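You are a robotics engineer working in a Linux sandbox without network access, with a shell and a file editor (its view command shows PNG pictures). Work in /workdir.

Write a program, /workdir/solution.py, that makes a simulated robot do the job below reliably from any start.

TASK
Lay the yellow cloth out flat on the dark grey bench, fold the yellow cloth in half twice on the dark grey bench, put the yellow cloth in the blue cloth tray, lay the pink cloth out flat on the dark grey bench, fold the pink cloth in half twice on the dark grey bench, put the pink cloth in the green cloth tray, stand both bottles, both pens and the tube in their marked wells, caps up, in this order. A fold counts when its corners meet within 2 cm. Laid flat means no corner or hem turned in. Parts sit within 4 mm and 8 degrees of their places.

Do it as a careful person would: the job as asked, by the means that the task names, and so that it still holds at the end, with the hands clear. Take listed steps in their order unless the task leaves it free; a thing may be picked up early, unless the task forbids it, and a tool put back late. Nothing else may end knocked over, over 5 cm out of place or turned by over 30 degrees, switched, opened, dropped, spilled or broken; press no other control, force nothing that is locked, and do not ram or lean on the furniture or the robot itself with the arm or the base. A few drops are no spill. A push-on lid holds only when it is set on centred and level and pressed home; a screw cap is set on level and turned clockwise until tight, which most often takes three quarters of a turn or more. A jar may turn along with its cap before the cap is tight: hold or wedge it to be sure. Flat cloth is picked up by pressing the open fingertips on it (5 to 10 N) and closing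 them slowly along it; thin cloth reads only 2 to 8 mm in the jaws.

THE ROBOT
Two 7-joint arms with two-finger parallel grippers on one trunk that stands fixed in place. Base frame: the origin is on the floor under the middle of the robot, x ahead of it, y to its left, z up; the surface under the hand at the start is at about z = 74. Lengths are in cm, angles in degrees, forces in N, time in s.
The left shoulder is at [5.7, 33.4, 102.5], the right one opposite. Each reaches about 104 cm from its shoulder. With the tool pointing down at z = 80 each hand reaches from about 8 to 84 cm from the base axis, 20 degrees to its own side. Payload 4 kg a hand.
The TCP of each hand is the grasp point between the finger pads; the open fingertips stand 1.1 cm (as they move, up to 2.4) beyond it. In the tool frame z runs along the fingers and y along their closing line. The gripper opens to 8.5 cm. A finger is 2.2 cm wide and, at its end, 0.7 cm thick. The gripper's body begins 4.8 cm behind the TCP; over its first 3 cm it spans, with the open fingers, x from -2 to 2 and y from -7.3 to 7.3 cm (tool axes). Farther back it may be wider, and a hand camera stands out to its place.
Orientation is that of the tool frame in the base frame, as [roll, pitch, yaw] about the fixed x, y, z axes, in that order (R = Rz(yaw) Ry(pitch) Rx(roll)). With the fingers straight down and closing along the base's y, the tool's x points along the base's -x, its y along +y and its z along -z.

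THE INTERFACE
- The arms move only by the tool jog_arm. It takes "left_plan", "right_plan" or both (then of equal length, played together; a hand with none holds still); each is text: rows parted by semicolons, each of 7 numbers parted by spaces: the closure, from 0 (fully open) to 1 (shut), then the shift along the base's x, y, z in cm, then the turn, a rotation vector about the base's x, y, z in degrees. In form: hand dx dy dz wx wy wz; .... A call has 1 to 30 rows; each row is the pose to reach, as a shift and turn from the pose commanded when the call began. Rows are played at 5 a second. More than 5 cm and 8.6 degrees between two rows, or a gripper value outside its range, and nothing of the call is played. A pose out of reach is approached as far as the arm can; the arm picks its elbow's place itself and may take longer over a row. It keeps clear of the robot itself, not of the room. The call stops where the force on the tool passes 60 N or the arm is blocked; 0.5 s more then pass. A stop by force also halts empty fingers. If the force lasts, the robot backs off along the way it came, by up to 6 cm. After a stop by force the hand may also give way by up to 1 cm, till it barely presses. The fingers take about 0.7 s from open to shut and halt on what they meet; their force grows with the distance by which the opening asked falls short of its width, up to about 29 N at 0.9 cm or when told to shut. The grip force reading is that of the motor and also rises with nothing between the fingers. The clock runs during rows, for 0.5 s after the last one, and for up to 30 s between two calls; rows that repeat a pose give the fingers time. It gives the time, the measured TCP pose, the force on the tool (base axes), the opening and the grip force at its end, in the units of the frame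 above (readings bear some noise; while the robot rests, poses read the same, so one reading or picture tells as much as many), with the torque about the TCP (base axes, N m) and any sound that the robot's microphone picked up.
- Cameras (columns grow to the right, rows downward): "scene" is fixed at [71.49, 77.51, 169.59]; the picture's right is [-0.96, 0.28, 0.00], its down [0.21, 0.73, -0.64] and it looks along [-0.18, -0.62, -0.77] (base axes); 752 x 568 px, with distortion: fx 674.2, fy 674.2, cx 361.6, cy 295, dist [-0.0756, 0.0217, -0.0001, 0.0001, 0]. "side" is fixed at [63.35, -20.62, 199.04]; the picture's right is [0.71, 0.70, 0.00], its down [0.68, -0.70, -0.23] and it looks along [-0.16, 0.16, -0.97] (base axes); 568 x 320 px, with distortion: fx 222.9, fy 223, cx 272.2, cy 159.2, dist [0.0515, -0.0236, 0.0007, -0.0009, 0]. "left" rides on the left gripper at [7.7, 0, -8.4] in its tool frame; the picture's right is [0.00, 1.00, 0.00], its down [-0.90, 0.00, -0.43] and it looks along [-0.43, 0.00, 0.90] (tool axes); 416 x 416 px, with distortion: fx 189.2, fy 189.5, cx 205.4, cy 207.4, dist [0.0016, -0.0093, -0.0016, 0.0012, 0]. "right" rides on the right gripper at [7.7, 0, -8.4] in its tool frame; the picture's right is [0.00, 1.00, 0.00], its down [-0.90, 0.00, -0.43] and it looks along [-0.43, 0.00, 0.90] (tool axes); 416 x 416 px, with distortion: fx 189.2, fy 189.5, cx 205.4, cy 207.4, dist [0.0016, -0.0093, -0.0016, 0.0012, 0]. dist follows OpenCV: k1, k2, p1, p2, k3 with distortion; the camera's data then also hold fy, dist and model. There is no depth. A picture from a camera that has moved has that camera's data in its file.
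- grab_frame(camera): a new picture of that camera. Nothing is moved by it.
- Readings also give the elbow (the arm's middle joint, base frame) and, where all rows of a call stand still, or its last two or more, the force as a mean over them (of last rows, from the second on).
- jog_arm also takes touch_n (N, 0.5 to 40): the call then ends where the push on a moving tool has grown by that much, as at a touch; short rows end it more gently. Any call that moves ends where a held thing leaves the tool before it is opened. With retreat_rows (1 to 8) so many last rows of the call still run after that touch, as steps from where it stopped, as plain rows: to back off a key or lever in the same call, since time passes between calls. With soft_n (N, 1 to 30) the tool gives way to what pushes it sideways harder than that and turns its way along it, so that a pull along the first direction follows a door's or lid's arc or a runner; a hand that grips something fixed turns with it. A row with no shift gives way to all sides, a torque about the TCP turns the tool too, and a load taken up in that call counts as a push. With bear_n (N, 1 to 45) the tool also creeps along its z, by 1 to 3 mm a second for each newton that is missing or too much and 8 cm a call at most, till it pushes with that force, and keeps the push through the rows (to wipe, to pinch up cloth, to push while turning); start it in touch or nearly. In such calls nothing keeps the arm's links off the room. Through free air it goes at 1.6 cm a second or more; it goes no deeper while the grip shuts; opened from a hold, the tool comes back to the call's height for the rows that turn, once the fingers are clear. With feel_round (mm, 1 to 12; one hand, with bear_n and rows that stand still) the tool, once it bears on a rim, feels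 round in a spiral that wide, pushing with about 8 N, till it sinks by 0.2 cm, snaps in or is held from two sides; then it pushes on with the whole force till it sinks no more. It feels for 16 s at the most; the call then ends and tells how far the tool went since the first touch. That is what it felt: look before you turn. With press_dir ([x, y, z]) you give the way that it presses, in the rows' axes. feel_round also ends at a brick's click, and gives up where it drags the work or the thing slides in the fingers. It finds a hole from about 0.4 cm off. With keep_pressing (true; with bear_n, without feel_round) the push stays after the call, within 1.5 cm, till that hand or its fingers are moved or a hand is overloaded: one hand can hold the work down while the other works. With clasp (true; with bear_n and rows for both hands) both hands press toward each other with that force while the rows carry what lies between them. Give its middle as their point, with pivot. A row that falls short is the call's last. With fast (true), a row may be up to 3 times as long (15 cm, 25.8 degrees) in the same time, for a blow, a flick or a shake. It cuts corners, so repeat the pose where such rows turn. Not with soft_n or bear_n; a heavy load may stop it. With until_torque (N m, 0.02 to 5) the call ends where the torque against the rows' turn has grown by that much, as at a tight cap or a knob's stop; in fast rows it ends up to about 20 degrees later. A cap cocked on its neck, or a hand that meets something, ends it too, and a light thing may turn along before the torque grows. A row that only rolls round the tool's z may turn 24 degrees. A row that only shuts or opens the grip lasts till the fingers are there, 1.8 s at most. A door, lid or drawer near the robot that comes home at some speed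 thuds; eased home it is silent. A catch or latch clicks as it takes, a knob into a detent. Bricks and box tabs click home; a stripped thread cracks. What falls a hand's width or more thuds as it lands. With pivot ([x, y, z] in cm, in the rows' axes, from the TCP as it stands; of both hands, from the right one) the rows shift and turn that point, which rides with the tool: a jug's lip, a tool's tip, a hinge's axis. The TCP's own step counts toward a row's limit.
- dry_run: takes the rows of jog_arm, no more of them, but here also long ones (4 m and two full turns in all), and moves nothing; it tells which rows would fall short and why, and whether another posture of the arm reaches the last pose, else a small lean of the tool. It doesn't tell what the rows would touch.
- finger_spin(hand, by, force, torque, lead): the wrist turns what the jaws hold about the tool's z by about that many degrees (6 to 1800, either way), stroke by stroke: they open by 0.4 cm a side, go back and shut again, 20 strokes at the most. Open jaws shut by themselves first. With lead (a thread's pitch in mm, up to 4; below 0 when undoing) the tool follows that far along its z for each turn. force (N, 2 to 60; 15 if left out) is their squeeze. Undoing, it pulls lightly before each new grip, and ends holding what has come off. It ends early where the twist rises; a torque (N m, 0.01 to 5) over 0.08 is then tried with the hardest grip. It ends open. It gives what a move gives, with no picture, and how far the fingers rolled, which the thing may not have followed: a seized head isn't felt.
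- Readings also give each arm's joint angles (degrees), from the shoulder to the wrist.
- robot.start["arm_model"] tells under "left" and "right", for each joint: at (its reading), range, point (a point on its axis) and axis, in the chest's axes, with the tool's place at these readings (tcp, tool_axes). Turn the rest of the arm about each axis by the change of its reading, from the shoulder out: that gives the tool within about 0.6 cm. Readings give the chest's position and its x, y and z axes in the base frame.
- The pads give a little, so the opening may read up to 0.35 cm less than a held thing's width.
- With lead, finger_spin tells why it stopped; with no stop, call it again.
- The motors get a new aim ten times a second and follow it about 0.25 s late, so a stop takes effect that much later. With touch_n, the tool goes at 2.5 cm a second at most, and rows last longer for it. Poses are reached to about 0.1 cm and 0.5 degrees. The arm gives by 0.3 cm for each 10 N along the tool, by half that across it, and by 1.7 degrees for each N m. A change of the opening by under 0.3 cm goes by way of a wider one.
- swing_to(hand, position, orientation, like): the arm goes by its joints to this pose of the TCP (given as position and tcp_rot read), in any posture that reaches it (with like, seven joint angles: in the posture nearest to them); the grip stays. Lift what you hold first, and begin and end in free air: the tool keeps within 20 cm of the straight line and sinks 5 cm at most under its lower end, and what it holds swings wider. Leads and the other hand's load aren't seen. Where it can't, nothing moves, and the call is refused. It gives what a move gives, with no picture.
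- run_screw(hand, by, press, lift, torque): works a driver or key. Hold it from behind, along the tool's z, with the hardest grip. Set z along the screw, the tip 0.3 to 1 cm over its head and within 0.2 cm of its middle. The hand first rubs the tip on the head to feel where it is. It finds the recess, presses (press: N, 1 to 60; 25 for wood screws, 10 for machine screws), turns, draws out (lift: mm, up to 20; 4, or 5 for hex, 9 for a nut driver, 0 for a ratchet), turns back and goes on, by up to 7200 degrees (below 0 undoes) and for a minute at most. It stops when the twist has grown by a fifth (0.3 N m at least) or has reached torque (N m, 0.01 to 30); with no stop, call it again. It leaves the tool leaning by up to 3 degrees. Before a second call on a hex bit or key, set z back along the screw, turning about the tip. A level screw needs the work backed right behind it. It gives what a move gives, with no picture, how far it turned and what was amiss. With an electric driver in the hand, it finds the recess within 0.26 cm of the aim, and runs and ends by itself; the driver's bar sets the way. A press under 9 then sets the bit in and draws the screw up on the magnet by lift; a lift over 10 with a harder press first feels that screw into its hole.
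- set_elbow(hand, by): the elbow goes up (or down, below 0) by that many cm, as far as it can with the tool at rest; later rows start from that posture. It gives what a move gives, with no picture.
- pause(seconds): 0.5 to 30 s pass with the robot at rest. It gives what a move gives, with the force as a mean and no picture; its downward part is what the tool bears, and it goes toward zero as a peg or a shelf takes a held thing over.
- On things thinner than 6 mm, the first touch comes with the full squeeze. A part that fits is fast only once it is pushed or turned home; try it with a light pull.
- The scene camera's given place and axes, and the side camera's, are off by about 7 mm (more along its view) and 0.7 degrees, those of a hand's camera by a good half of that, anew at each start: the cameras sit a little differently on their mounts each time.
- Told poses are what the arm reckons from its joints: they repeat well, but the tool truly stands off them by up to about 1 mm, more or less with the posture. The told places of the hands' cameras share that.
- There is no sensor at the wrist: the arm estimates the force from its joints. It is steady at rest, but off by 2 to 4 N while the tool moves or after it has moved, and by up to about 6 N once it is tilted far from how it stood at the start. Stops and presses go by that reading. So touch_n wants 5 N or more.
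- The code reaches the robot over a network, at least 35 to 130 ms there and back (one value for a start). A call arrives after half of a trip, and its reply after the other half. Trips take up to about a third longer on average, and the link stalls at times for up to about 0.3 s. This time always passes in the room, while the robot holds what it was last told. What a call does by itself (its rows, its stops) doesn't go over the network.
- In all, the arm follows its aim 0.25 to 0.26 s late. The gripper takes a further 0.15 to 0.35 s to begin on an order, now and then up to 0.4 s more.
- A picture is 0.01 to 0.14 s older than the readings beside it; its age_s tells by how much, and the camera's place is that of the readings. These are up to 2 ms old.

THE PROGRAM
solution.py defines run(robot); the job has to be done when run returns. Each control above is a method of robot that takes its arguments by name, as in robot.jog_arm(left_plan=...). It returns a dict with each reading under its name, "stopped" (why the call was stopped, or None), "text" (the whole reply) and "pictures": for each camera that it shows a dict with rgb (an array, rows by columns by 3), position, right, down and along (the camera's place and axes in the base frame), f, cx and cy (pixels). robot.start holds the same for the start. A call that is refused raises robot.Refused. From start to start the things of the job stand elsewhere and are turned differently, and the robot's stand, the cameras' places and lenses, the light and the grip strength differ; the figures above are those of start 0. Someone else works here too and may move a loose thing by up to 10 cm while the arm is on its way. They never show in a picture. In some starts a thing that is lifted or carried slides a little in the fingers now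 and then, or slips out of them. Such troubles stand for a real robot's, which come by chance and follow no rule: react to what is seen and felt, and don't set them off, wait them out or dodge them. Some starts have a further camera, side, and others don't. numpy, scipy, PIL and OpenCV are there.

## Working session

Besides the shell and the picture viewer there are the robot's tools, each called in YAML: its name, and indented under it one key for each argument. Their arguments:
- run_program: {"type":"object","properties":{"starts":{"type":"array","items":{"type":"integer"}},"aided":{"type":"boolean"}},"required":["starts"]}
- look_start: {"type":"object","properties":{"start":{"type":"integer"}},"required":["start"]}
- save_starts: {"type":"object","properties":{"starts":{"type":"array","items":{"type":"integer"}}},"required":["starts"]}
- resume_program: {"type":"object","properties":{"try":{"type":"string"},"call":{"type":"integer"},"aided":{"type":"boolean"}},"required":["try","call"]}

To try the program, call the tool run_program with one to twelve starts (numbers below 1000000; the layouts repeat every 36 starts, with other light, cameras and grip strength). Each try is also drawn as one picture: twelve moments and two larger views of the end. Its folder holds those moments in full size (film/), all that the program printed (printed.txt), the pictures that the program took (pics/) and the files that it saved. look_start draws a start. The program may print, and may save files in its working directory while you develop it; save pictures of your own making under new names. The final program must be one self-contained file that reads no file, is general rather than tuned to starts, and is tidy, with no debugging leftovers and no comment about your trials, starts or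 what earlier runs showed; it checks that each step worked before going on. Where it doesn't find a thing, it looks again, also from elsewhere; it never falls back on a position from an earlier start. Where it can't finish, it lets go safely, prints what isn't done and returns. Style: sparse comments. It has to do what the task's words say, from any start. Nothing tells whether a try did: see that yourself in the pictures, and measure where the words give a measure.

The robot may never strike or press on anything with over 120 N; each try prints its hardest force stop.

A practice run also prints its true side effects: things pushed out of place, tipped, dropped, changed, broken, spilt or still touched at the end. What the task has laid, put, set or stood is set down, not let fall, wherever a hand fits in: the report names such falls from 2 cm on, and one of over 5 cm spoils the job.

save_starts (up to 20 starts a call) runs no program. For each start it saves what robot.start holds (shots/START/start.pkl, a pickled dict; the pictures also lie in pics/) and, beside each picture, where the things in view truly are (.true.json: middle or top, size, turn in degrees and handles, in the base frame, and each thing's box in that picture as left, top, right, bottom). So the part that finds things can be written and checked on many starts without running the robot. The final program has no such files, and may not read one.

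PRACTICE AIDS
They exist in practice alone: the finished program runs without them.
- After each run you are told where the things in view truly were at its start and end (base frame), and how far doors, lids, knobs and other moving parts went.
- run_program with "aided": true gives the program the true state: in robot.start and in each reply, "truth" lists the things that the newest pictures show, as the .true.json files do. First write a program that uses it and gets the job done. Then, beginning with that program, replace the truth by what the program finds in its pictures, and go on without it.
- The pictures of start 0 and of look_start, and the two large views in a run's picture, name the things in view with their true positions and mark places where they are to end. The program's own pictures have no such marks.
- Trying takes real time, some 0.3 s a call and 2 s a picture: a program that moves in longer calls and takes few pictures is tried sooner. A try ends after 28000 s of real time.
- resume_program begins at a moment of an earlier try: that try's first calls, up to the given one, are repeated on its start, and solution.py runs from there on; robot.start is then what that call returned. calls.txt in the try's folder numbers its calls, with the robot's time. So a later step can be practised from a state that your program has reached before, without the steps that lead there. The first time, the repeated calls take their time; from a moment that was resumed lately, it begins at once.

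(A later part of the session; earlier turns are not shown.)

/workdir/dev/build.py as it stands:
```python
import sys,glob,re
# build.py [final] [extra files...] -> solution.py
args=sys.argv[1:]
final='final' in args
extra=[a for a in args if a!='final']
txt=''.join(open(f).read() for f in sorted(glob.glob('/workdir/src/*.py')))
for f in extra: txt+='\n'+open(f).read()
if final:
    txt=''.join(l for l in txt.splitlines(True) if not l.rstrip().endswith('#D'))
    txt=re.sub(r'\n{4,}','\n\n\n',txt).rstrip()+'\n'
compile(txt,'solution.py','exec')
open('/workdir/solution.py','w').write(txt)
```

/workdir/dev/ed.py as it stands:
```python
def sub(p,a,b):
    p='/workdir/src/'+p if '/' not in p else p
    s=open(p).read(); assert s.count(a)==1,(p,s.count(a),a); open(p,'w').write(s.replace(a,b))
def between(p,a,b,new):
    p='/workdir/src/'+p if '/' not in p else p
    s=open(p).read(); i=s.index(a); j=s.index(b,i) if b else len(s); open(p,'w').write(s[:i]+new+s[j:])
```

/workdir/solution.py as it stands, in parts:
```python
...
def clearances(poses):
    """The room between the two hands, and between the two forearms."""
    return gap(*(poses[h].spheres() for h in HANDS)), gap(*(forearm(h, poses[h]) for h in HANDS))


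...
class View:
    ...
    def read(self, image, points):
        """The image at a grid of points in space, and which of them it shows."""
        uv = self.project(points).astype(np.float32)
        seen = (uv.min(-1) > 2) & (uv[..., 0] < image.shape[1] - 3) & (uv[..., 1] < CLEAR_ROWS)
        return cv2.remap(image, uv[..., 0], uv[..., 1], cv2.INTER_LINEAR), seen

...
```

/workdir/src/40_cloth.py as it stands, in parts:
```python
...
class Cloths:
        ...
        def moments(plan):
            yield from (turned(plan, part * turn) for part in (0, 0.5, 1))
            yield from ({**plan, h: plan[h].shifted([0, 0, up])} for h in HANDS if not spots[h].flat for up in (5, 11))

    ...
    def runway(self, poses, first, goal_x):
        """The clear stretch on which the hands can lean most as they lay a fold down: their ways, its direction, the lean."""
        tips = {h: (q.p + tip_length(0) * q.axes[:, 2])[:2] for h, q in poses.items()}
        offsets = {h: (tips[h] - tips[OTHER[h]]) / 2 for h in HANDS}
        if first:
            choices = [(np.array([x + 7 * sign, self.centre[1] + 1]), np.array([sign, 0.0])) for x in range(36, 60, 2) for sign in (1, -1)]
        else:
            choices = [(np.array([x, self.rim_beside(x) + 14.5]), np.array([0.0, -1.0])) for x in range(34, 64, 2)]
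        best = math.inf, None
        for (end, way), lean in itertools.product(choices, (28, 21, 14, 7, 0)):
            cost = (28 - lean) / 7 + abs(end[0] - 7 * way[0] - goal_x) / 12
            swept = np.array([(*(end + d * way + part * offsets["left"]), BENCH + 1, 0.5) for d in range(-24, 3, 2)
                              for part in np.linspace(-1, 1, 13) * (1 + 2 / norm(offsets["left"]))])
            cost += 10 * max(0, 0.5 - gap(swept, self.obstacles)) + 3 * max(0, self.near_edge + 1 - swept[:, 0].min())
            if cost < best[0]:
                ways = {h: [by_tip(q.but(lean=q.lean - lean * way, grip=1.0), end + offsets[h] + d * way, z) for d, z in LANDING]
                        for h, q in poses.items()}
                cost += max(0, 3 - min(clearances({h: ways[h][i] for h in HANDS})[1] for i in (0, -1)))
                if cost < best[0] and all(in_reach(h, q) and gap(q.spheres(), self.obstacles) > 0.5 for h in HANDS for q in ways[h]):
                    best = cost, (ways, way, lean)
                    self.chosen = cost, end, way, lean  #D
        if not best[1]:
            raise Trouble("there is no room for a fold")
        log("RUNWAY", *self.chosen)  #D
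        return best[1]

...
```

```bash
cd /workdir; cat > /tmp/e3.py <<'EOF'
exec(open('/workdir/dev/ed.py').read())
F='40_cloth.py'
between(F,'''        least, best = math.inf, None
        for cost, plan in sorted(pairs''','    def best_pair','''        least, best = math.inf, None
        for cost, plan in sorted(pairs, key=lambda pair: pair[0]):
            if cost < least and min(clearances(plan)) > 0.7:
                hands, arms = np.min([clearances(moment) for moment in moments(plan)], axis=0)
                cost += max(0, 2 - hands) + 0.5 * max(0, 6 - arms)
                if min(hands, arms) > 0.7 and cost < least:
                    least, best = cost, plan
        return least + abs(turn) / 90, best

''')
EOF
python3 /tmp/e3.py; python3 dev/build.py; sed -i 's/^        if not best\[1\]:/        if not best[1] or log("OBS", [o for o in np.round(self.obstacles).tolist() if o[1] < self.centre[1] + 24 and o[1] > self.centre[1]-15]):/' solution.py; for l in 11; do timeout 280 python3 dev/mock.py $l 2>&1 | tail -1; grep "^FOLD\|^RUNWAY\|^OBS\|^zone" v/log.txt | cut -c1-550; done
```

```text
done clock 528 real 25
zone [46.0, -17.1] 18.5
FOLD True variant 0 [([48.5, -5.4, 76.3], 87, [-0.0, -0.0]), ([47.3, -29.0, 76.3], -93, [-0.0, -0.0])]
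OBS [[41.0, 6.0, 75.0, 1.0], [42.0, 5.0, 75.0, 1.0], [69.0, -26.0, 76.0, 1.0], [71.0, -26.0, 76.0, 1.0], [73.0, -26.0, 76.0, 1.0], [74.0, -26.0, 76.0, 1.0], [76.0, -26.0, 76.0, 1.0], [77.0, -26.0, 76.0, 1.0], [79.0, -26.0, 76.0, 1.0], [81.0, -26.0, 76.0, 1.0], [82.0, -26.0, 76.0, 1.0], [84.0, -26.0, 76.0, 1.0], [85.0, -26.0, 76.0, 1.0], [87.0, -26.0, 76.0, 1.0], [89.0, -25.0, 76.0, 1.0], [88.0, -24.0, 76.0, 1.0], [88.0, -22.0, 76.0, 1.0], [87.0, -21.0, 76.0, 1.0], [87.0, -19.0, 76.0, 1.0], [87.0, -17.0, 76.0, 1.0], [86.0, -16.0, 76.0, 1.0], [86
RUNWAY 0.33 [49.0, -16.1] [1.0, 0.0] 28
FOLD False variant 1 [([42.0, -15.9, 76.5], 178, [16.0, -1.0]), ([53.7, -16.4, 76.5], -182, [-16.0, 1.0])]
OBS [[41.0, 6.0, 75.0, 1.0], [42.0, 5.0, 75.0, 1.0], [69.0, -26.0, 76.0, 1.0], [71.0, -26.0, 76.0, 1.0], [73.0, -26.0, 76.0, 1.0], [74.0, -26.0, 76.0, 1.0], [76.0, -26.0, 76.0, 1.0], [77.0, -26.0, 76.0, 1.0], [79.0, -26.0, 76.0, 1.0], [81.0, -26.0, 76.0, 1.0], [82.0, -26.0, 76.0, 1.0], [84.0, -26.0, 76.0, 1.0], [85.0, -26.0, 76.0, 1.0], [87.0, -26.0, 76.0, 1.0], [89.0, -25.0, 76.0, 1.0], [88.0, -24.0, 76.0, 1.0], [88.0, -22.0, 76.0, 1.0], [87.0, -21.0, 76.0, 1.0], [87.0, -19.0, 76.0, 1.0], [87.0, -17.0, 76.0, 1.0], [86.0, -16.0, 76.0, 1.0], [86
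RUNWAY 2.19 [52.0, -20.1] [0.0, -1.0] 14
FOLD True variant 0 [([48.5, -5.3, 76.3], 87, [-0.0, -0.0]), ([47.3, -29.0, 76.3], -93, [-0.0, -0.0])]
OBS [[41.0, 6.0, 75.0, 1.0], [42.0, 5.0, 75.0, 1.0]]
RUNWAY 0.33 [49.0, -16.1] [1.0, 0.0] 28
FOLD False variant 0 [([42.0, -15.9, 76.5], 178, [16.0, -1.0]), ([53.7, -16.4, 76.5], -182, [-16.0, 1.0])]
OBS [[41.0, 6.0, 75.0, 1.0], [42.0, 5.0, 75.0, 1.0]]
RUNWAY 3.68 [52.0, -20.1] [0.0, -1.0] 14
```

```bash
cd /workdir; python3 dev/build.py
```

```text
(no output)
```

run_program:
  starts: [0,2,3,4,7,9,13,17,21,24,28,35]
  aided: true

```text
start 0: the program ran to its end; ended at 481 s after 220 calls; force stops 4, the hardest at 77 N; side effects: none; picture: runs/053_start0/film.png
truly, at the start (base frame, cm): yellow cloth middle [65.5, 12.8, 75.8], its own corners [[56.6, 15.6, 74.1], [57.1, 6.7, 74.1], [74.3, 15.6, 74.1], [64.3, 20.7, 74.1]], 31% lying open; dark grey bench top [58.8, 2.0, 74.0], turned -90.0 degrees; blue cloth tray top [59.3, -29.5, 74.4], turned -90.0 degrees; pink cloth middle [60.6, -3.7, 75.7], its own corners [[51.7, -8.4, 74.1], [58.9, -5.7, 74.1], [71.0, -10.6, 74.1], [59.5, -7.8, 75.7]], 31% lying open; green cloth tray top [36.8, -29.5, 74.4], turned -90.0 degrees; kit block middle [64.0, 34.1, 75.5], turned 155.0 degrees; alcohol bottle middle [45.9, 27.9, 78.7], turned -87.0 degrees; cleaner bottle middle [41.4, 14.5, 78.7], turned 42.0 degrees; swab tube middle [48.3, 39.4, 78.1], turned -170.0 degrees; flux pen middle [38.0, 25.9, 74.8], turned 15.0 degrees; oil pen middle [28.2, 31.4, 74.8], turned -4.0 degrees; green cloth tray middle [36.8, -29.5, 75.2], turned -90.0 degrees; blue cloth tray middle [59.3, -29.5, 75.2], turned -90.0 degrees; black plug middle [50.3,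 61.3, 74.6], turned -90.0 degrees
truly, at the end (base frame, cm): yellow cloth middle [47.9, 0.5, 74.4], its own corners [[41.6, 7.2, 74.1], [41.6, 7.4, 74.2], [41.3, 7.2, 74.6], [43.2, 4.3, 74.1]], 27% lying open; dark grey bench top [58.8, 2.0, 74.0], turned -90.0 degrees; blue cloth tray top [59.3, -29.5, 74.4], turned -90.0 degrees; pink cloth middle [81.8, -11.5, 75.8], its own corners [[77.0, -13.1, 74.1], [78.4, -13.8, 74.1], [86.4, -15.6, 74.1], [80.1, -15.8, 77.6]], 27% lying open; green cloth tray top [36.8, -29.5, 74.4], turned -90.0 degrees; kit block middle [64.0, 34.1, 75.5], turned 155.0 degrees; alcohol bottle middle [46.1, 27.5, 78.7], turned -89.0 degrees; cleaner bottle middle [50.1, 20.9, 78.7], turned 42.0 degrees; swab tube middle [48.3, 39.4, 78.1], turned -170.0 degrees; flux pen middle [38.0, 25.9, 74.8], turned 15.0 degrees; oil pen middle [28.2, 31.4, 74.8], turned -4.0 degrees; green cloth tray middle [36.8, -29.5, 75.2], turned -90.0 degrees; blue cloth tray middle [59.3, -29.5, 75.2], turned -90.0 degrees; black test lead middle [37.1, 64.5, 74.3]
Stopped: an arm could not get to its place: stopped in row 10 (left hand): the force on the tool passed its limit at 60 N (the readings are from after the stop); the commanded pose is now the measured one. Not done: the yellow cloth, the pink cloth, the alcohol bottle, the cleaner bottle, the flux pen, the oil pen, the swab tube.

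start 2: the program ran to its end; ended at 100 s after 65 calls; force stops 0; side effects: none; picture: runs/053_start2/film.png
truly, at the start (base frame, cm): yellow cloth middle [70.2, 3.2, 75.9], its own corners [[61.8, 5.6, 74.1], [63.1, -2.3, 74.1], [79.7, 3.2, 74.1], [70.7, 10.0, 74.1]], 31% lying open; dark grey bench top [63.8, -8.0, 74.0], turned -90.0 degrees; blue cloth tray top [64.3, -39.5, 74.4], turned -90.0 degrees; pink cloth middle [64.9, -18.8, 75.6], its own corners [[56.0, -24.4, 74.1], [63.0, -20.7, 74.1], [76.4, -24.4, 74.1], [68.7, -17.5, 77.2]], 33% lying open; green cloth tray top [41.8, -39.5, 74.4], turned -90.0 degrees; kit block middle [56.2, 26.3, 75.5], turned -105.0 degrees; alcohol bottle middle [49.0, 8.4, 78.7], turned -139.0 degrees; cleaner bottle middle [35.7, 34.6, 78.7], turned -167.0 degrees; swab tube middle [40.6, 9.5, 78.1], turned -112.0 degrees; flux pen middle [40.7, 19.0, 74.8], turned 5.0 degrees; oil pen middle [35.9, 24.7, 74.8], turned 0.0 degrees; green cloth tray middle [41.8, -39.5, 75.2], turned -90.0 degrees; blue cloth tray middle [64.3, -39.5, 75.2], turned -90.0 degrees; black plug middle [55.4, 51.3, 74.6], turned -90.0 degrees; black test lead middle [42.1, 54.5, 74.3]
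truly, at the end (base frame, cm): yellow cloth middle [70.2, 3.2, 75.9], its own corners [[61.8, 5.6, 74.1], [63.1, -2.3, 74.1], [79.7, 3.2, 74.1], [70.7, 10.0, 74.1]], 31% lying open; dark grey bench top [63.8, -8.0, 74.0], turned -90.0 degrees; blue cloth tray top [64.3, -39.5, 74.4], turned -90.0 degrees; pink cloth middle [64.9, -18.8, 75.6], its own corners [[56.0, -24.4, 74.1], [63.0, -20.7, 74.1], [76.4, -24.4, 74.1], [68.7, -17.5, 77.2]], 33% lying open; green cloth tray top [41.8, -39.5, 74.4], turned -90.0 degrees; kit block middle [56.2, 26.3, 75.5], turned -105.0 degrees; alcohol bottle middle [49.0, 11.8, 78.7], turned -138.0 degrees; cleaner bottle middle [35.7, 34.6, 78.7], turned -167.0 degrees; swab tube middle [34.0, 11.7, 78.1], turned -112.0 degrees; flux pen middle [40.7, 19.0, 74.8], turned 5.0 degrees; oil pen middle [35.9, 24.7, 74.8], turned 0.0 degrees; green cloth tray middle [41.8, -39.5, 75.2], turned -90.0 degrees; black test lead middle [42.1, 54.5, 74.3]; black plug middle [55.4, 51.3, 74.6], turned -90.0 degrees; blue cloth tray middle [64.3, -39.5, 75.2], turned -90.0 degrees; black plug middle [55.4, 57.7, 74.6], turned -90.0 degrees
Stopped: the swab tube could not be moved aside. Not done: freeing the bench, the yellow cloth, the pink cloth, the alcohol bottle, the cleaner bottle, the flux pen, the oil pen, the swab tube.

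start 3: the program ran to its end; ended at 1184 s after 457 calls; force stops 0; side effects: yellow cloth is still touched; picture: runs/053_start3/film.png
truly, at the start (base frame, cm): yellow cloth middle [72.4, 5.1, 75.9], its own corners [[64.2, 9.8, 74.1], [66.2, 0.5, 74.4], [80.1, 4.9, 74.2], [72.9, 12.6, 74.6]], 30% lying open; dark grey bench top [68.8, -3.0, 74.0], turned -90.0 degrees; blue cloth tray top [69.3, -34.5, 74.4], turned -90.0 degrees; pink cloth middle [74.0, -11.5, 75.8], its own corners [[65.5, -16.7, 74.1], [72.8, -13.8, 74.1], [86.0, -13.6, 74.1], [73.5, -16.3, 76.3]], 30% lying open; green cloth tray top [46.8, -34.5, 74.4], turned -90.0 degrees; kit block middle [75.6, 25.5, 75.5], turned -33.0 degrees; alcohol bottle middle [45.9, 13.7, 78.7], turned 42.0 degrees; cleaner bottle middle [53.4, 30.3, 78.7], turned 96.0 degrees; swab tube middle [38.3, 20.8, 78.1], turned 47.0 degrees; flux pen middle [59.4, 35.8, 74.8], turned 12.0 degrees; oil pen middle [53.2, 19.7, 74.8], turned 8.0 degrees; green cloth tray middle [46.8, -34.5, 75.2], turned -90.0 degrees; blue cloth tray middle [69.3, -34.5, 75.2], turned -90.0 degrees
truly, at the end (base frame, cm): yellow cloth middle [57.5, -6.3, 74.3], its own corners [[70.5, -19.6, 74.4], [70.0, 7.2, 75.0], [46.9, 6.8, 74.1], [46.1, -20.1, 74.1]], 87% lying open; dark grey bench top [68.8, -3.0, 74.0], turned -90.0 degrees; blue cloth tray top [69.3, -34.5, 74.4], turned -90.0 degrees; pink cloth middle [89.6, -9.7, 75.9], its own corners [[91.7, -14.6, 74.1], [88.3, -2.2, 74.1], [91.1, -9.8, 74.2], [93.9, -13.5, 74.2]], 19% lying open; green cloth tray top [46.8, -34.5, 74.4], turned -90.0 degrees; kit block middle [75.6, 25.5, 75.5], turned -33.0 degrees; alcohol bottle middle [44.6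, 13.4, 78.7], turned 3.0 degrees; cleaner bottle middle [52.1, 41.0, 75.6], turned 129.0 degrees; swab tube middle [38.3, 20.8, 78.1], turned 47.0 degrees; flux pen middle [62.2, 36.4, 74.8], turned -167.0 degrees; oil pen middle [45.2, 29.5, 74.8], turned 9.0 degrees; green cloth tray middle [46.8, -34.5, 75.2], turned -90.0 degrees; blue cloth tray middle [69.3, -34.5, 75.2], turned -90.0 degrees
Stopped: time. Not done: the yellow cloth, the pink cloth, the alcohol bottle, the cleaner bottle, the flux pen, the oil pen, the swab tube.
The hands could not be cleared: time.

start 4: the program ran to its end; ended at 865 s after 394 calls; force stops 0; side effects: none; picture: runs/053_start4/film.png
truly, at the start (base frame, cm): yellow cloth middle [62.1, 10.7, 75.9], its own corners [[54.1, 14.6, 74.1], [54.3, 6.1, 74.1], [70.7, 10.0, 74.1], [62.2, 18.2, 74.3]], 29% lying open; dark grey bench top [63.8, 2.0, 74.0], turned -90.0 degrees; blue cloth tray top [64.3, -29.5, 74.4], turned -90.0 degrees; pink cloth middle [69.4, -9.5, 75.8], its own corners [[59.9, -13.2, 74.1], [67.1, -10.2, 74.1], [81.9, -12.4, 74.1], [66.7, -13.5, 77.4]], 28% lying open; green cloth tray top [41.8, -29.5, 74.4], turned -90.0 degrees; kit block middle [65.4, 35.5, 75.5], turned -100.0 degrees; alcohol bottle middle [52.5, 34.1, 78.7], turned -89.0 degrees; cleaner bottle middle [28.8, 45.3, 78.7], turned -130.0 degrees; swab tube middle [34.9, 43.2, 78.1], turned 22.0 degrees; flux pen middle [45.4, 37.5, 74.8], turned 23.0 degrees; oil pen middle [36.6, 33.6, 74.8], turned -3.0 degrees; green cloth tray middle [41.8, -29.5, 75.2], turned -90.0 degrees; blue cloth tray middle [64.3, -29.5, 75.2], turned -90.0 degrees
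truly, at the end (base frame, cm): yellow cloth middle [64.6, -29.0, 74.8], its own corners [[70.9, -22.8, 74.5], [70.9, -23.1, 76.1], [70.9, -22.2, 74.9], [70.7, -22.2, 74.6]], 27% lying open; dark grey bench top [63.8, 2.0, 74.0], turned -90.0 degrees; blue cloth tray top [64.3, -29.5, 74.4], turned -90.0 degrees; pink cloth middle [41.7, -29.0, 74.8], its own corners [[47.9, -22.5, 74.5], [48.0, -22.2, 75.1], [48.2, -22.1, 74.7], [47.7, -22.1, 74.6]], 26% lying open; green cloth tray top [41.8, -29.6, 74.4], turned -90.0 degrees; kit block middle [65.4, 35.5, 75.5], turned -100.0 degrees; alcohol bottle middle [69.0, 40.2, 79.2], turned -90.0 degrees; cleaner bottle middle [68.0, 34.7, 79.2], turned -126.0 degrees; swab tube middle [67.0, 29.5, 78.6], turned 22.0 degrees; flux pen middle [63.2, 38.6, 80.7], turned -51.0 degrees; oil pen middle [62.3, 32.8, 80.7], turned -21.0 degrees; green cloth tray middle [41.8, -29.6, 75.2], turned -90.0 degrees; blue cloth tray middle [64.3, -29.5, 75.2], turned -90.0 degrees; black test lead middle [42.1, 64.5, 74.3]; black plug middle [55.4, 61.3, 74.6], turned -90.0 degrees

start 7: the program ran to its end; ended at 1313 s after 636 calls; force stops 0; side effects: none; picture: runs/053_start7/film.png
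truly, at the start (base frame, cm): yellow cloth middle [55.3, 9.7, 76.0], its own corners [[48.7, 14.7, 74.4], [53.5, 5.9, 74.1], [64.6, 13.9, 74.1], [52.1, 16.9, 76.2]], 27% lying open; dark grey bench top [58.8, -3.0, 74.0], turned -90.0 degrees; blue cloth tray top [59.3, -34.5, 74.4], turned -90.0 degrees; pink cloth middle [61.3, -13.6, 75.6], its own corners [[52.6, -17.3, 74.1], [59.6, -15.8, 74.1], [70.9, -19.2, 74.1], [60.3, -15.1, 74.3]], 31% lying open; green cloth tray top [36.8, -34.5, 74.4], turned -90.0 degrees; kit block middle [72.2, 30.4, 75.5], turned -15.0 degrees; alcohol bottle middle [43.0, 37.4, 78.7], turned 168.0 degrees; cleaner bottle middle [50.5, 16.1, 78.7], turned 69.0 degrees; swab tube middle [44.4, 19.9, 78.1], turned 42.0 degrees; flux pen middle [36.7, 33.9, 74.8], turned 11.0 degrees; oil pen middle [29.6, 17.4, 74.8], turned 32.0 degrees; blue cloth tray middle [59.3, -34.5, 75.2], turned -90.0 degrees; green cloth tray middle [36.8, -34.5, 75.2], turned -90.0 degrees
truly, at the end (base frame, cm): yellow cloth middle [59.3, -33.9, 74.8], its own corners [[53.0, -27.2, 75.3], [53.2, -27.2, 75.1], [52.9, -27.3, 74.6], [52.6, -27.8, 74.5]], 27% lying open; dark grey bench top [58.8, -3.0, 74.0], turned -90.0 degrees; blue cloth tray top [59.3, -34.6, 74.4], turned -90.0 degrees; pink cloth middle [37.0, -33.9, 74.8], its own corners [[30.6, -27.6, 75.1], [30.6, -27.4, 75.0], [30.6, -27.4, 74.8], [30.5, -27.9, 74.7]], 27% lying open; green cloth tray top [36.8, -34.5, 74.4], turned -90.0 degrees; kit block middle [72.2, 30.4, 75.5], turned -15.0 degrees; alcohol bottle middle [67.7, 34.2, 79.2], turned 168.0 degrees; cleaner bottle middle [73.0, 32.9, 79.2], turned 69.0 degrees; swab tube middle [50.0, 17.5, 75.3], turned -112.0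 degrees; flux pen middle [69.7, 29.1, 80.8], turned 20.0 degrees; oil pen middle [74.4, 27.1, 80.7], turned -34.0 degrees; green cloth tray middle [36.8, -34.5, 75.2], turned -90.0 degrees; blue cloth tray middle [59.3, -34.6, 75.2], turned -90.0 degrees; black plug middle [50.4, 56.3, 74.6], turned -90.0 degrees; black test lead middle [37.1, 59.5, 74.3]; black plug middle [50.4, 62.7, 74.6], turned -90.0 degrees
Stopped: the swab tube would not go into its well. Not done: the swab tube.

start 9: the program ran to its end; ended at 85 s after 53 calls; force stops 0; side effects: none; picture: runs/053_start9/film.png
truly, at the start (base frame, cm): yellow cloth middle [69.2, 7.9, 75.9], its own corners [[60.2, 10.2, 74.1], [60.4, 3.1, 74.1], [75.5, 7.5, 74.1], [69.4, 15.3, 75.0]], 30% lying open; dark grey bench top [63.8, -3.0, 74.0], turned -90.0 degrees; blue cloth tray top [64.3, -34.5, 74.4], turned -90.0 degrees; pink cloth middle [63.1, -13.4, 75.7], its own corners [[55.3, -18.7, 74.1], [62.1, -15.5, 74.1], [73.7, -15.3, 74.1], [62.1, -16.5, 76.3]], 28% lying open; green cloth tray top [41.8, -34.5, 74.4], turned -90.0 degrees; kit block middle [66.4, 34.6, 75.5], turned 72.0 degrees; alcohol bottle middle [30.6, 30.6, 78.7], turned -1.0 degrees; cleaner bottle middle [52.9, 31.7, 78.7], turned -92.0 degrees; swab tube middle [37.5, 2.4, 78.1], turned -60.0 degrees; flux pen middle [54.2, 17.3, 74.8], turned 17.0 degrees; oil pen middle [37.1, 22.3, 74.8], turned -3.0 degrees; green cloth tray middle [41.8, -34.5, 75.2], turned -90.0 degrees; blue cloth tray middle [64.3, -34.5, 75.2], turned -90.0 degrees; black plug middle [55.4, 56.3, 74.6], turned -90.0 degrees; black test lead middle [42.1, 59.5, 74.3]
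truly, at the end (base frame, cm): yellow cloth middle [69.2, 7.9, 75.9], its own corners [[60.2, 10.2, 74.1], [60.4, 3.1, 74.1], [75.5, 7.5, 74.1], [69.4, 15.3, 75.0]], 30% lying open; dark grey bench top [63.8, -3.0, 74.0], turned -90.0 degrees; blue cloth tray top [64.3, -34.5, 74.4], turned -90.0 degrees; pink cloth middle [63.1, -13.4, 75.7], its own corners [[55.3, -18.7, 74.1], [62.1, -15.5, 74.1], [73.7, -15.3, 74.1], [62.1, -16.5, 76.3]], 28% lying open; green cloth tray top [41.8, -34.5, 74.4], turned -90.0 degrees; kit block middle [66.4, 34.6, 75.5], turned 72.0 degrees; alcohol bottle middle [30.6, 30.6, 78.7], turned -1.0 degrees; cleaner bottle middle [52.9, 31.7, 78.7], turned -92.0 degrees; swab tube middle [44.8, 15.8, 78.1], turned -59.0 degrees; flux pen middle [54.2, 17.3, 74.8], turned 17.0 degrees; oil pen middle [37.1, 22.3, 74.8], turned -3.0 degrees; green cloth tray middle [41.8, -34.5, 75.2], turned -90.0 degrees; black test lead middle [42.1, 59.5, 74.3]; black plug middle [55.4, 56.3, 74.6], turned -90.0 degrees; blue cloth tray middle [64.3, -34.5, 75.2], turned -90.0 degrees; black plug middle [55.4, 62.7, 74.6], turned -90.0 degrees
Stopped: the swab tube could not be moved aside. Not done: freeing the bench, the yellow cloth, the pink cloth, the alcohol bottle, the cleaner bottle, the flux pen, the oil pen, the swab tube.

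start 13: the program ran to its end; ended at 1136 s after 480 calls; force stops 0; side effects: pink cloth is still touched; picture: runs/053_start13/film.png
truly, at the start (base frame, cm): yellow cloth middle [65.2, 11.7, 75.8], its own corners [[56.7, 14.0, 74.1], [59.0, 6.8, 75.3], [74.8, 10.2, 74.1], [66.8, 20.0, 74.2]], 31% lying open; dark grey bench top [63.8, 2.0, 74.0], turned -90.0 degrees; blue cloth tray top [64.3, -29.5, 74.4], turned -90.0 degrees; pink cloth middle [64.7, -8.0, 75.7], its own corners [[56.5, -14.3, 74.1], [61.8, -9.9, 74.1], [77.4, -10.1, 74.1], [65.8, -12.0, 78.4]], 28% lying open; green cloth tray top [41.8, -29.5, 74.4], turned -90.0 degrees; kit block middle [54.7, 28.0, 75.5], turned -4.0 degrees; alcohol bottle middle [64.6, 44.1, 78.7], turned -110.0 degrees; cleaner bottle middle [58.7, 43.7, 78.7], turned -14.0 degrees; swab tube middle [49.6, 38.8, 78.1], turned 178.0 degrees; flux pen middle [41.5, 26.4, 74.8], turned -11.0 degrees; oil pen middle [34.5, 26.1, 74.8], turned -19.0 degrees; blue cloth tray middle [64.3, -29.5, 75.2], turned -90.0 degrees; green cloth tray middle [41.8, -29.5, 75.2], turned -90.0 degrees
truly, at the end (base frame, cm): yellow cloth middle [64.1, -29.1, 74.9], its own corners [[69.5, -22.3, 75.0], [69.8, -22.0, 74.8], [69.3, -22.0, 74.6], [70.3, -22.9, 74.5]], 27% lying open; dark grey bench top [63.8, 2.0, 74.0], turned -90.0 degrees; blue cloth tray top [64.3, -29.7, 74.4], turned -90.0 degrees; pink cloth middle [48.8, -2.5, 74.3], its own corners [[62.9, -12.3, 74.1], [35.7, -12.0, 74.1], [34.5, 8.9, 74.4], [59.8, 9.2, 74.1]], 83% lying open; green cloth tray top [41.8, -29.5, 74.4], turned -90.0 degrees; kit block middle [54.8, 26.4, 75.5], turned -5.0 degrees; alcohol bottle middle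 [64.6, 44.1, 78.7], turned -110.0 degrees; cleaner bottle middle [58.7, 43.7, 78.7], turned -14.0 degrees; swab tube middle [49.6, 38.8, 78.1], turned 178.0 degrees; flux pen middle [41.5, 26.4, 74.8], turned -11.0 degrees; oil pen middle [34.5, 26.1, 74.8], turned -19.0 degrees; blue cloth tray middle [64.3, -29.7, 75.2], turned -90.0 degrees; green cloth tray middle [41.8, -29.5, 75.2], turned -90.0 degrees; tissue box middle [93.3, -22.0, 76.7], turned -91.0 degrees; finger cot box middle [93.8, -37.0, 77.5], turned -90.0 degrees
Stopped: time. Not done: the pink cloth, the alcohol bottle, the cleaner bottle, the flux pen, the oil pen, the swab tube.
The hands could not be cleared: time.

start 17: the program ran to its end; ended at 1168 s after 511 calls; force stops 0; side effects: pink cloth is still touched; picture: runs/053_start17/film.png
truly, at the start (base frame, cm): yellow cloth middle [60.2, 1.7, 75.8], its own corners [[51.7, 4.0, 74.1], [54.0, -3.2, 75.3], [69.8, 0.2, 74.1], [61.8, 10.0, 74.2]], 31% lying open; dark grey bench top [58.8, -8.0, 74.0], turned -90.0 degrees; blue cloth tray top [59.3, -39.5, 74.4], turned -90.0 degrees; pink cloth middle [67.1, -15.8, 75.7], its own corners [[58.2, -19.4, 74.1], [65.4, -17.8, 74.1], [75.2, -24.9, 74.1], [63.6, -20.1, 75.3]], 31% lying open; green cloth tray top [36.8, -39.5, 74.4], turned -90.0 degrees; kit block middle [70.8, 20.2, 75.5], turned 0.0 degrees; alcohol bottle middle [36.6, 35.8, 78.7], turned 76.0 degrees; cleaner bottle middle [48.0, 31.8, 78.7], turned -3.0 degrees; swab tube middle [41.5, 6.4, 78.1], turned 61.0 degrees; flux pen middle [35.0, 18.2, 74.8], turned 2.0 degrees; oil pen middle [26.6, 23.9, 74.8], turned 7.0 degrees; green cloth tray middle [36.8, -39.5, 75.2], turned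 -90.0 degrees; blue cloth tray middle [59.3, -39.5, 75.2], turned -90.0 degrees
truly, at the end (base frame, cm): yellow cloth middle [58.9, -38.9, 74.7], its own corners [[52.4, -32.0, 74.6], [52.8, -32.1, 74.5], [52.3, -32.9, 74.5], [52.7, -32.8, 75.0]], 27% lying open; dark grey bench top [58.8, -8.0, 74.0], turned -90.0 degrees; blue cloth tray top [59.3, -39.5, 74.4], turned -90.0 degrees; pink cloth middle [46.9, -14.1, 74.3], its own corners [[58.4, 0.3, 74.1], [34.8, -0.7, 74.3], [35.5, -28.1, 74.1], [58.0, -26.5, 74.1]], 85% lying open; green cloth tray top [36.8, -39.5, 74.4], turned -90.0 degrees; kit block middle [70.8, 20.2, 75.5], turned 0.0 degrees; alcohol bottle middle [36.6, 35.8, 78.7], turned 76.0 degrees; cleaner bottle middle [48.0, 31.8, 78.7], turned -3.0 degrees; swab tube middle [43.1, 11.3, 78.1], turned 61.0 degrees; flux pen middle [35.0, 18.2, 74.8], turned 2.0 degrees; oil pen middle [26.6, 23.9, 74.8], turned 7.0 degrees; green cloth tray middle [36.8, -39.5, 75.2], turned -90.0 degrees; blue cloth tray middle [59.3, -39.5, 75.2], turned -90.0 degrees; tissue box middle [88.3, -32.0, 76.7], turned -91.0 degrees
Stopped: time. Not done: the pink cloth, the alcohol bottle, the cleaner bottle, the flux pen, the oil pen, the swab tube.
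The hands could not be cleared: time.

start 21: the program ran to its end; ended at 1202 s after 485 calls; force stops 0; side effects: yellow cloth is still touched; picture: runs/053_start21/film.png
truly, at the start (base frame, cm): yellow cloth middle [65.2, 1.7, 75.8], its own corners [[56.7, 4.0, 74.1], [59.0, -3.2, 75.3], [74.8, 0.2, 74.1], [66.8, 10.0, 74.2]], 31% lying open; dark grey bench top [63.8, -8.0, 74.0], turned -90.0 degrees; blue cloth tray top [64.3, -39.5, 74.4], turned -90.0 degrees; pink cloth middle [62.4, -17.3, 76.0], its own corners [[54.1, -20.2, 74.1], [60.8, -18.3, 74.1], [70.7, -24.2, 74.1], [59.2, -19.5, 77.4]], 27% lying open; green cloth tray top [41.8, -39.5, 74.4], turned -90.0 degrees; kit block middle [69.3, 21.0, 75.5], turned -84.0 degrees; alcohol bottle middle [45.5, 9.9, 78.7], turned 133.0 degrees; cleaner bottle middle [58.5, 27.0, 78.7], turned -28.0 degrees; swab tube middle [51.4, 9.2, 78.1], turned 146.0 degrees; flux pen middle [42.4, 30.9, 74.8], turned 21.0 degrees; oil pen middle [33.5, 15.0, 74.8], turned -2.0 degrees; green cloth tray middle [41.8, -39.5, 75.2], turned -90.0 degrees; blue cloth tray middle [64.3, -39.5, 75.2], turned -90.0 degrees
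truly, at the end (base frame, cm): yellow cloth middle [71.6, -11.6, 100.8], its own corners [[72.5, -2.2, 98.9], [72.2, -13.0, 100.1], [69.7, -13.9, 104.5], [75.5, -2.4, 102.9]], 23% lying open; dark grey bench top [63.8, -8.0, 74.0], turned -90.0 degrees; blue cloth tray top [64.3, -39.5, 74.4], turned -90.0 degrees; pink cloth middle [84.5, -20.7, 76.2], its own corners [[78.7, -22.5, 74.1], [84.8, -22.6, 74.2], [85.3, -30.0, 74.4], [84.8, -20.9, 77.5]], 23% lying open; green cloth tray top [41.8, -39.5, 74.4], turned -90.0 degrees; kit block middle [69.3, 21.0, 75.5], turned -84.0 degrees; alcohol bottle middle [45.5, 9.9, 78.7], turned 133.0 degrees; cleaner bottle middle [58.5, 27.0, 78.7], turned -28.0 degrees; swab tube middle [52.1, 14.6, 78.1], turned 146.0 degrees; flux pen middle [42.4, 30.9, 74.8], turned 21.0 degrees; oil pen middle [34.1, 17.6, 74.8], turned -2.0 degrees; blue cloth tray middle [64.3, -39.5, 75.2], turned -90.0 degrees; tissue box middle [93.3, -32.0, 76.7], turned -91.0 degrees
Stopped: time. Not done: the yellow cloth, the pink cloth, the alcohol bottle, the cleaner bottle, the flux pen, the oil pen, the swab tube.
The hands could not be cleared: time.

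start 24: the program ran to its end; ended at 1188 s after 490 calls; force stops 0; side effects: pink cloth is still touched; picture: runs/053_start24/film.png
truly, at the start (base frame, cm): yellow cloth middle [68.3, 7.6, 75.7], its own corners [[59.4, 11.2, 74.1], [59.6, 4.0, 74.1], [77.8, 7.0, 74.1], [71.7, 15.4, 74.3]], 32% lying open; dark grey bench top [63.8, -3.0, 74.0], turned -90.0 degrees; blue cloth tray top [64.3, -34.5, 74.4], turned -90.0 degrees; pink cloth middle [68.0, -10.9, 75.8], its own corners [[60.6, -16.5, 74.1], [66.8, -12.9, 74.1], [77.4, -17.7, 74.2], [67.8, -13.3, 74.6]], 30% lying open; green cloth tray top [41.8, -34.5, 74.4], turned -90.0 degrees; kit block middle [66.3, 28.2, 75.5], turned -100.0 degrees; alcohol bottle middle [49.3, 13.4, 78.7], turned 172.0 degrees; cleaner bottle middle [48.6, 36.8, 78.7], turned 24.0 degrees; swab tube middle [67.4, 41.8, 78.1], turned 85.0 degrees; flux pen middle [53.1, 26.5, 74.8], turned -32.0 degrees; oil pen middle [40.8, 19.2, 74.8], turned 31.0 degrees; green cloth tray middle [41.8, -34.5, 75.2], turned -90.0 degrees; blue cloth tray middle [64.3, -34.5, 75.2], turned -90.0 degrees
truly, at the end (base frame, cm): yellow cloth middle [65.0, -34.2, 74.8], its own corners [[71.8, -27.9, 74.8], [71.9, -28.3, 75.0], [71.8, -28.8, 74.5], [71.7, -28.0, 74.7]], 27% lying open; dark grey bench top [63.8, -3.0, 74.0], turned -90.0 degrees; blue cloth tray top [64.3, -34.5, 74.4], turned -90.0 degrees; pink cloth middle [52.5, -5.3, 74.5], its own corners [[63.1, -20.3, 74.1], [39.4, -15.6, 74.8], [41.8, 2.5, 74.1], [66.3, 6.5, 74.1]], 81% lying open; green cloth tray top [41.8, -34.5, 74.4], turned -90.0 degrees; kit block middle [66.3, 28.2, 75.5], turned -100.0 degrees; alcohol bottle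 middle [44.6, 28.3, 78.7], turned 172.0 degrees; cleaner bottle middle [48.6, 36.8, 78.7], turned 24.0 degrees; swab tube middle [67.4, 41.8, 78.1], turned 85.0 degrees; flux pen middle [53.1, 26.5, 74.8], turned -32.0 degrees; oil pen middle [40.0, 20.8, 74.8], turned 30.0 degrees; green cloth tray middle [41.8, -34.5, 75.2], turned -90.0 degrees; blue cloth tray middle [64.3, -34.5, 75.2], turned -90.0 degrees
Stopped: time. Not done: the pink cloth, the alcohol bottle, the cleaner bottle, the flux pen, the oil pen, the swab tube.
The hands could not be cleared: time.

start 28: the program ran to its end; ended at 1152 s after 471 calls; force stops 1, the hardest at 67 N; side effects: none; picture: runs/053_start28/film.png
truly, at the start (base frame, cm): yellow cloth middle [67.6, 15.3, 76.2], its own corners [[59.2, 19.2, 74.1], [61.9, 9.7, 74.1], [77.2, 15.1, 74.1], [66.8, 22.1, 76.4]], 27% lying open; dark grey bench top [63.8, 7.0, 74.0], turned -90.0 degrees; blue cloth tray top [64.3, -24.5, 74.4], turned -90.0 degrees; pink cloth middle [63.7, -1.0, 75.8], its own corners [[54.5, -5.0, 74.1], [60.9, -1.2, 74.1], [75.4, -7.6, 74.1], [62.6, -4.9, 76.7]], 30% lying open; green cloth tray top [41.8, -24.5, 74.4], turned -90.0 degrees; kit block middle [69.5, 35.3, 75.5], turned -90.0 degrees; alcohol bottle middle [56.1, 50.7, 78.7], turned -33.0 degrees; cleaner bottle middle [39.4, 29.1, 78.7], turned -154.0 degrees; swab tube middle [57.9, 35.1, 78.1], turned -162.0 degrees; flux pen middle [41.0, 39.4, 74.8], turned 1.0 degrees; oil pen middle [47.7, 27.1, 74.8], turned -10.0 degrees; blue cloth tray middle [64.3, -24.5, 75.2], turned -90.0 degrees; green cloth tray middle [41.8, -24.5, 75.2], turned -90.0 degrees
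truly, at the end (base frame, cm): yellow cloth middle [63.6, -23.9, 74.8], its own corners [[57.3, -17.3, 74.9], [57.4, -17.4, 75.5], [56.9, -17.8, 74.5], [57.0, -17.3, 74.8]], 27% lying open; dark grey bench top [63.8, 7.0, 74.0], turned -90.0 degrees; blue cloth tray top [64.3, -24.5, 74.4], turned -90.0 degrees; pink cloth middle [53.8, 5.3, 74.2], its own corners [[66.6, -8.2, 74.1], [47.5, -8.3, 76.1], [49.0, 18.6, 74.8], [64.7, 17.3, 74.1]], 81% lying open; green cloth tray top [41.8, -24.5, 74.4], turned -90.0 degrees; kit block middle [69.5, 35.3, 75.5], turned -90.0 degrees; alcohol bottle middle [56.1, 50.7, 78.7], turned -33.0 degrees; cleaner bottle middle [33.5, 30.3, 75.5], turned 173.0 degrees; swab tube middle [57.9, 35.1, 78.1], turned -162.0 degrees; flux pen middle [41.0, 39.4, 74.8], turned 1.0 degrees; oil pen middle [49.8, 31.8, 74.8], turned 170.0 degrees; green cloth tray middle [41.8, -24.5, 75.2], turned -90.0 degrees; blue cloth tray middle [64.3, -24.5, 75.2], turned -90.0 degrees
Stopped: time. Not done: the pink cloth, the alcohol bottle, the cleaner bottle, the flux pen, the oil pen, the swab tube.
The hands could not be cleared: time.

start 35: the program ran to its end; ended at 1075 s after 510 calls; force stops 0; side effects: none; picture: runs/053_start35/film.png
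truly, at the start (base frame, cm): yellow cloth middle [62.7, 15.7, 75.9], its own corners [[54.1, 18.5, 74.1], [53.3, 11.7, 75.1], [70.8, 14.4, 74.1], [62.9, 23.7, 74.2]], 32% lying open; dark grey bench top [58.8, 7.0, 74.0], turned -90.0 degrees; blue cloth tray top [59.3, -24.5, 74.4], turned -90.0 degrees; pink cloth middle [55.5, -2.8, 75.7], its own corners [[46.2, -5.2, 74.1], [53.9, -3.6, 74.1], [65.4, -9.6, 74.1], [55.4, -5.0, 75.0]], 29% lying open; green cloth tray top [36.8, -24.5, 74.4], turned -90.0 degrees; kit block middle [55.4, 38.0, 75.5], turned -107.0 degrees; alcohol bottle middle [47.1, 22.6, 78.7], turned 15.0 degrees; cleaner bottle middle [40.0, 51.4, 78.7], turned -171.0 degrees; swab tube middle [44.0, 32.3, 78.1], turned -110.0 degrees; flux pen middle [35.6, 35.6, 74.8], turned 4.0 degrees; oil pen middle [25.8, 35.9, 74.8], turned 0.0 degrees; green cloth tray middle [36.8, -24.5, 75.2], turned -90.0 degrees; blue cloth tray middle [59.3, -24.5, 75.2], turned -90.0 degrees; black plug middle [50.4, 66.3, 74.6], turned -90.0 degrees; black plug middle [50.4, 72.7, 74.6], turned -90.0 degrees; black test lead middle [37.1, 69.5, 74.3]
truly, at the end (base frame, cm): yellow cloth middle [59.3, -24.3, 74.8], its own corners [[53.4, -17.6, 74.9], [52.7, -18.4, 74.5], [52.9, -17.5, 74.6], [53.6, -17.4, 74.8]], 28% lying open; dark grey bench top [58.8, 7.0, 74.0], turned -90.0 degrees; blue cloth tray top [59.3, -24.5, 74.4], turned -90.0 degrees; pink cloth middle [36.8, -24.1, 74.8], its own corners [[30.4, -17.6, 74.7], [30.4, -17.4, 74.8], [30.4, -17.3, 75.2], [30.5, -17.9, 74.5]], 27% lying open; green cloth tray top [36.8, -24.5, 74.4], turned -90.0 degrees; kit block middle [55.4, 38.0, 75.5], turned -107.0 degrees; alcohol bottle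 middle [59.6, 42.3, 79.2], turned 14.0 degrees; cleaner bottle middle [57.9, 37.1, 79.2], turned -172.0 degrees; swab tube middle [44.1, 28.1, 75.3], turned 177.0 degrees; flux pen middle [53.7, 41.4, 80.7], turned -66.0 degrees; oil pen middle [52.0, 35.9, 80.7], turned -36.0 degrees; green cloth tray middle [36.8, -24.5, 75.2], turned -90.0 degrees; blue cloth tray middle [59.3, -24.5, 75.2], turned -90.0 degrees; black plug middle [50.4, 66.3, 74.6], turned -90.0 degrees; black test lead middle [37.1, 69.5, 74.3]
Stopped: the swab tube could not be picked up. Not done: the swab tube.
```

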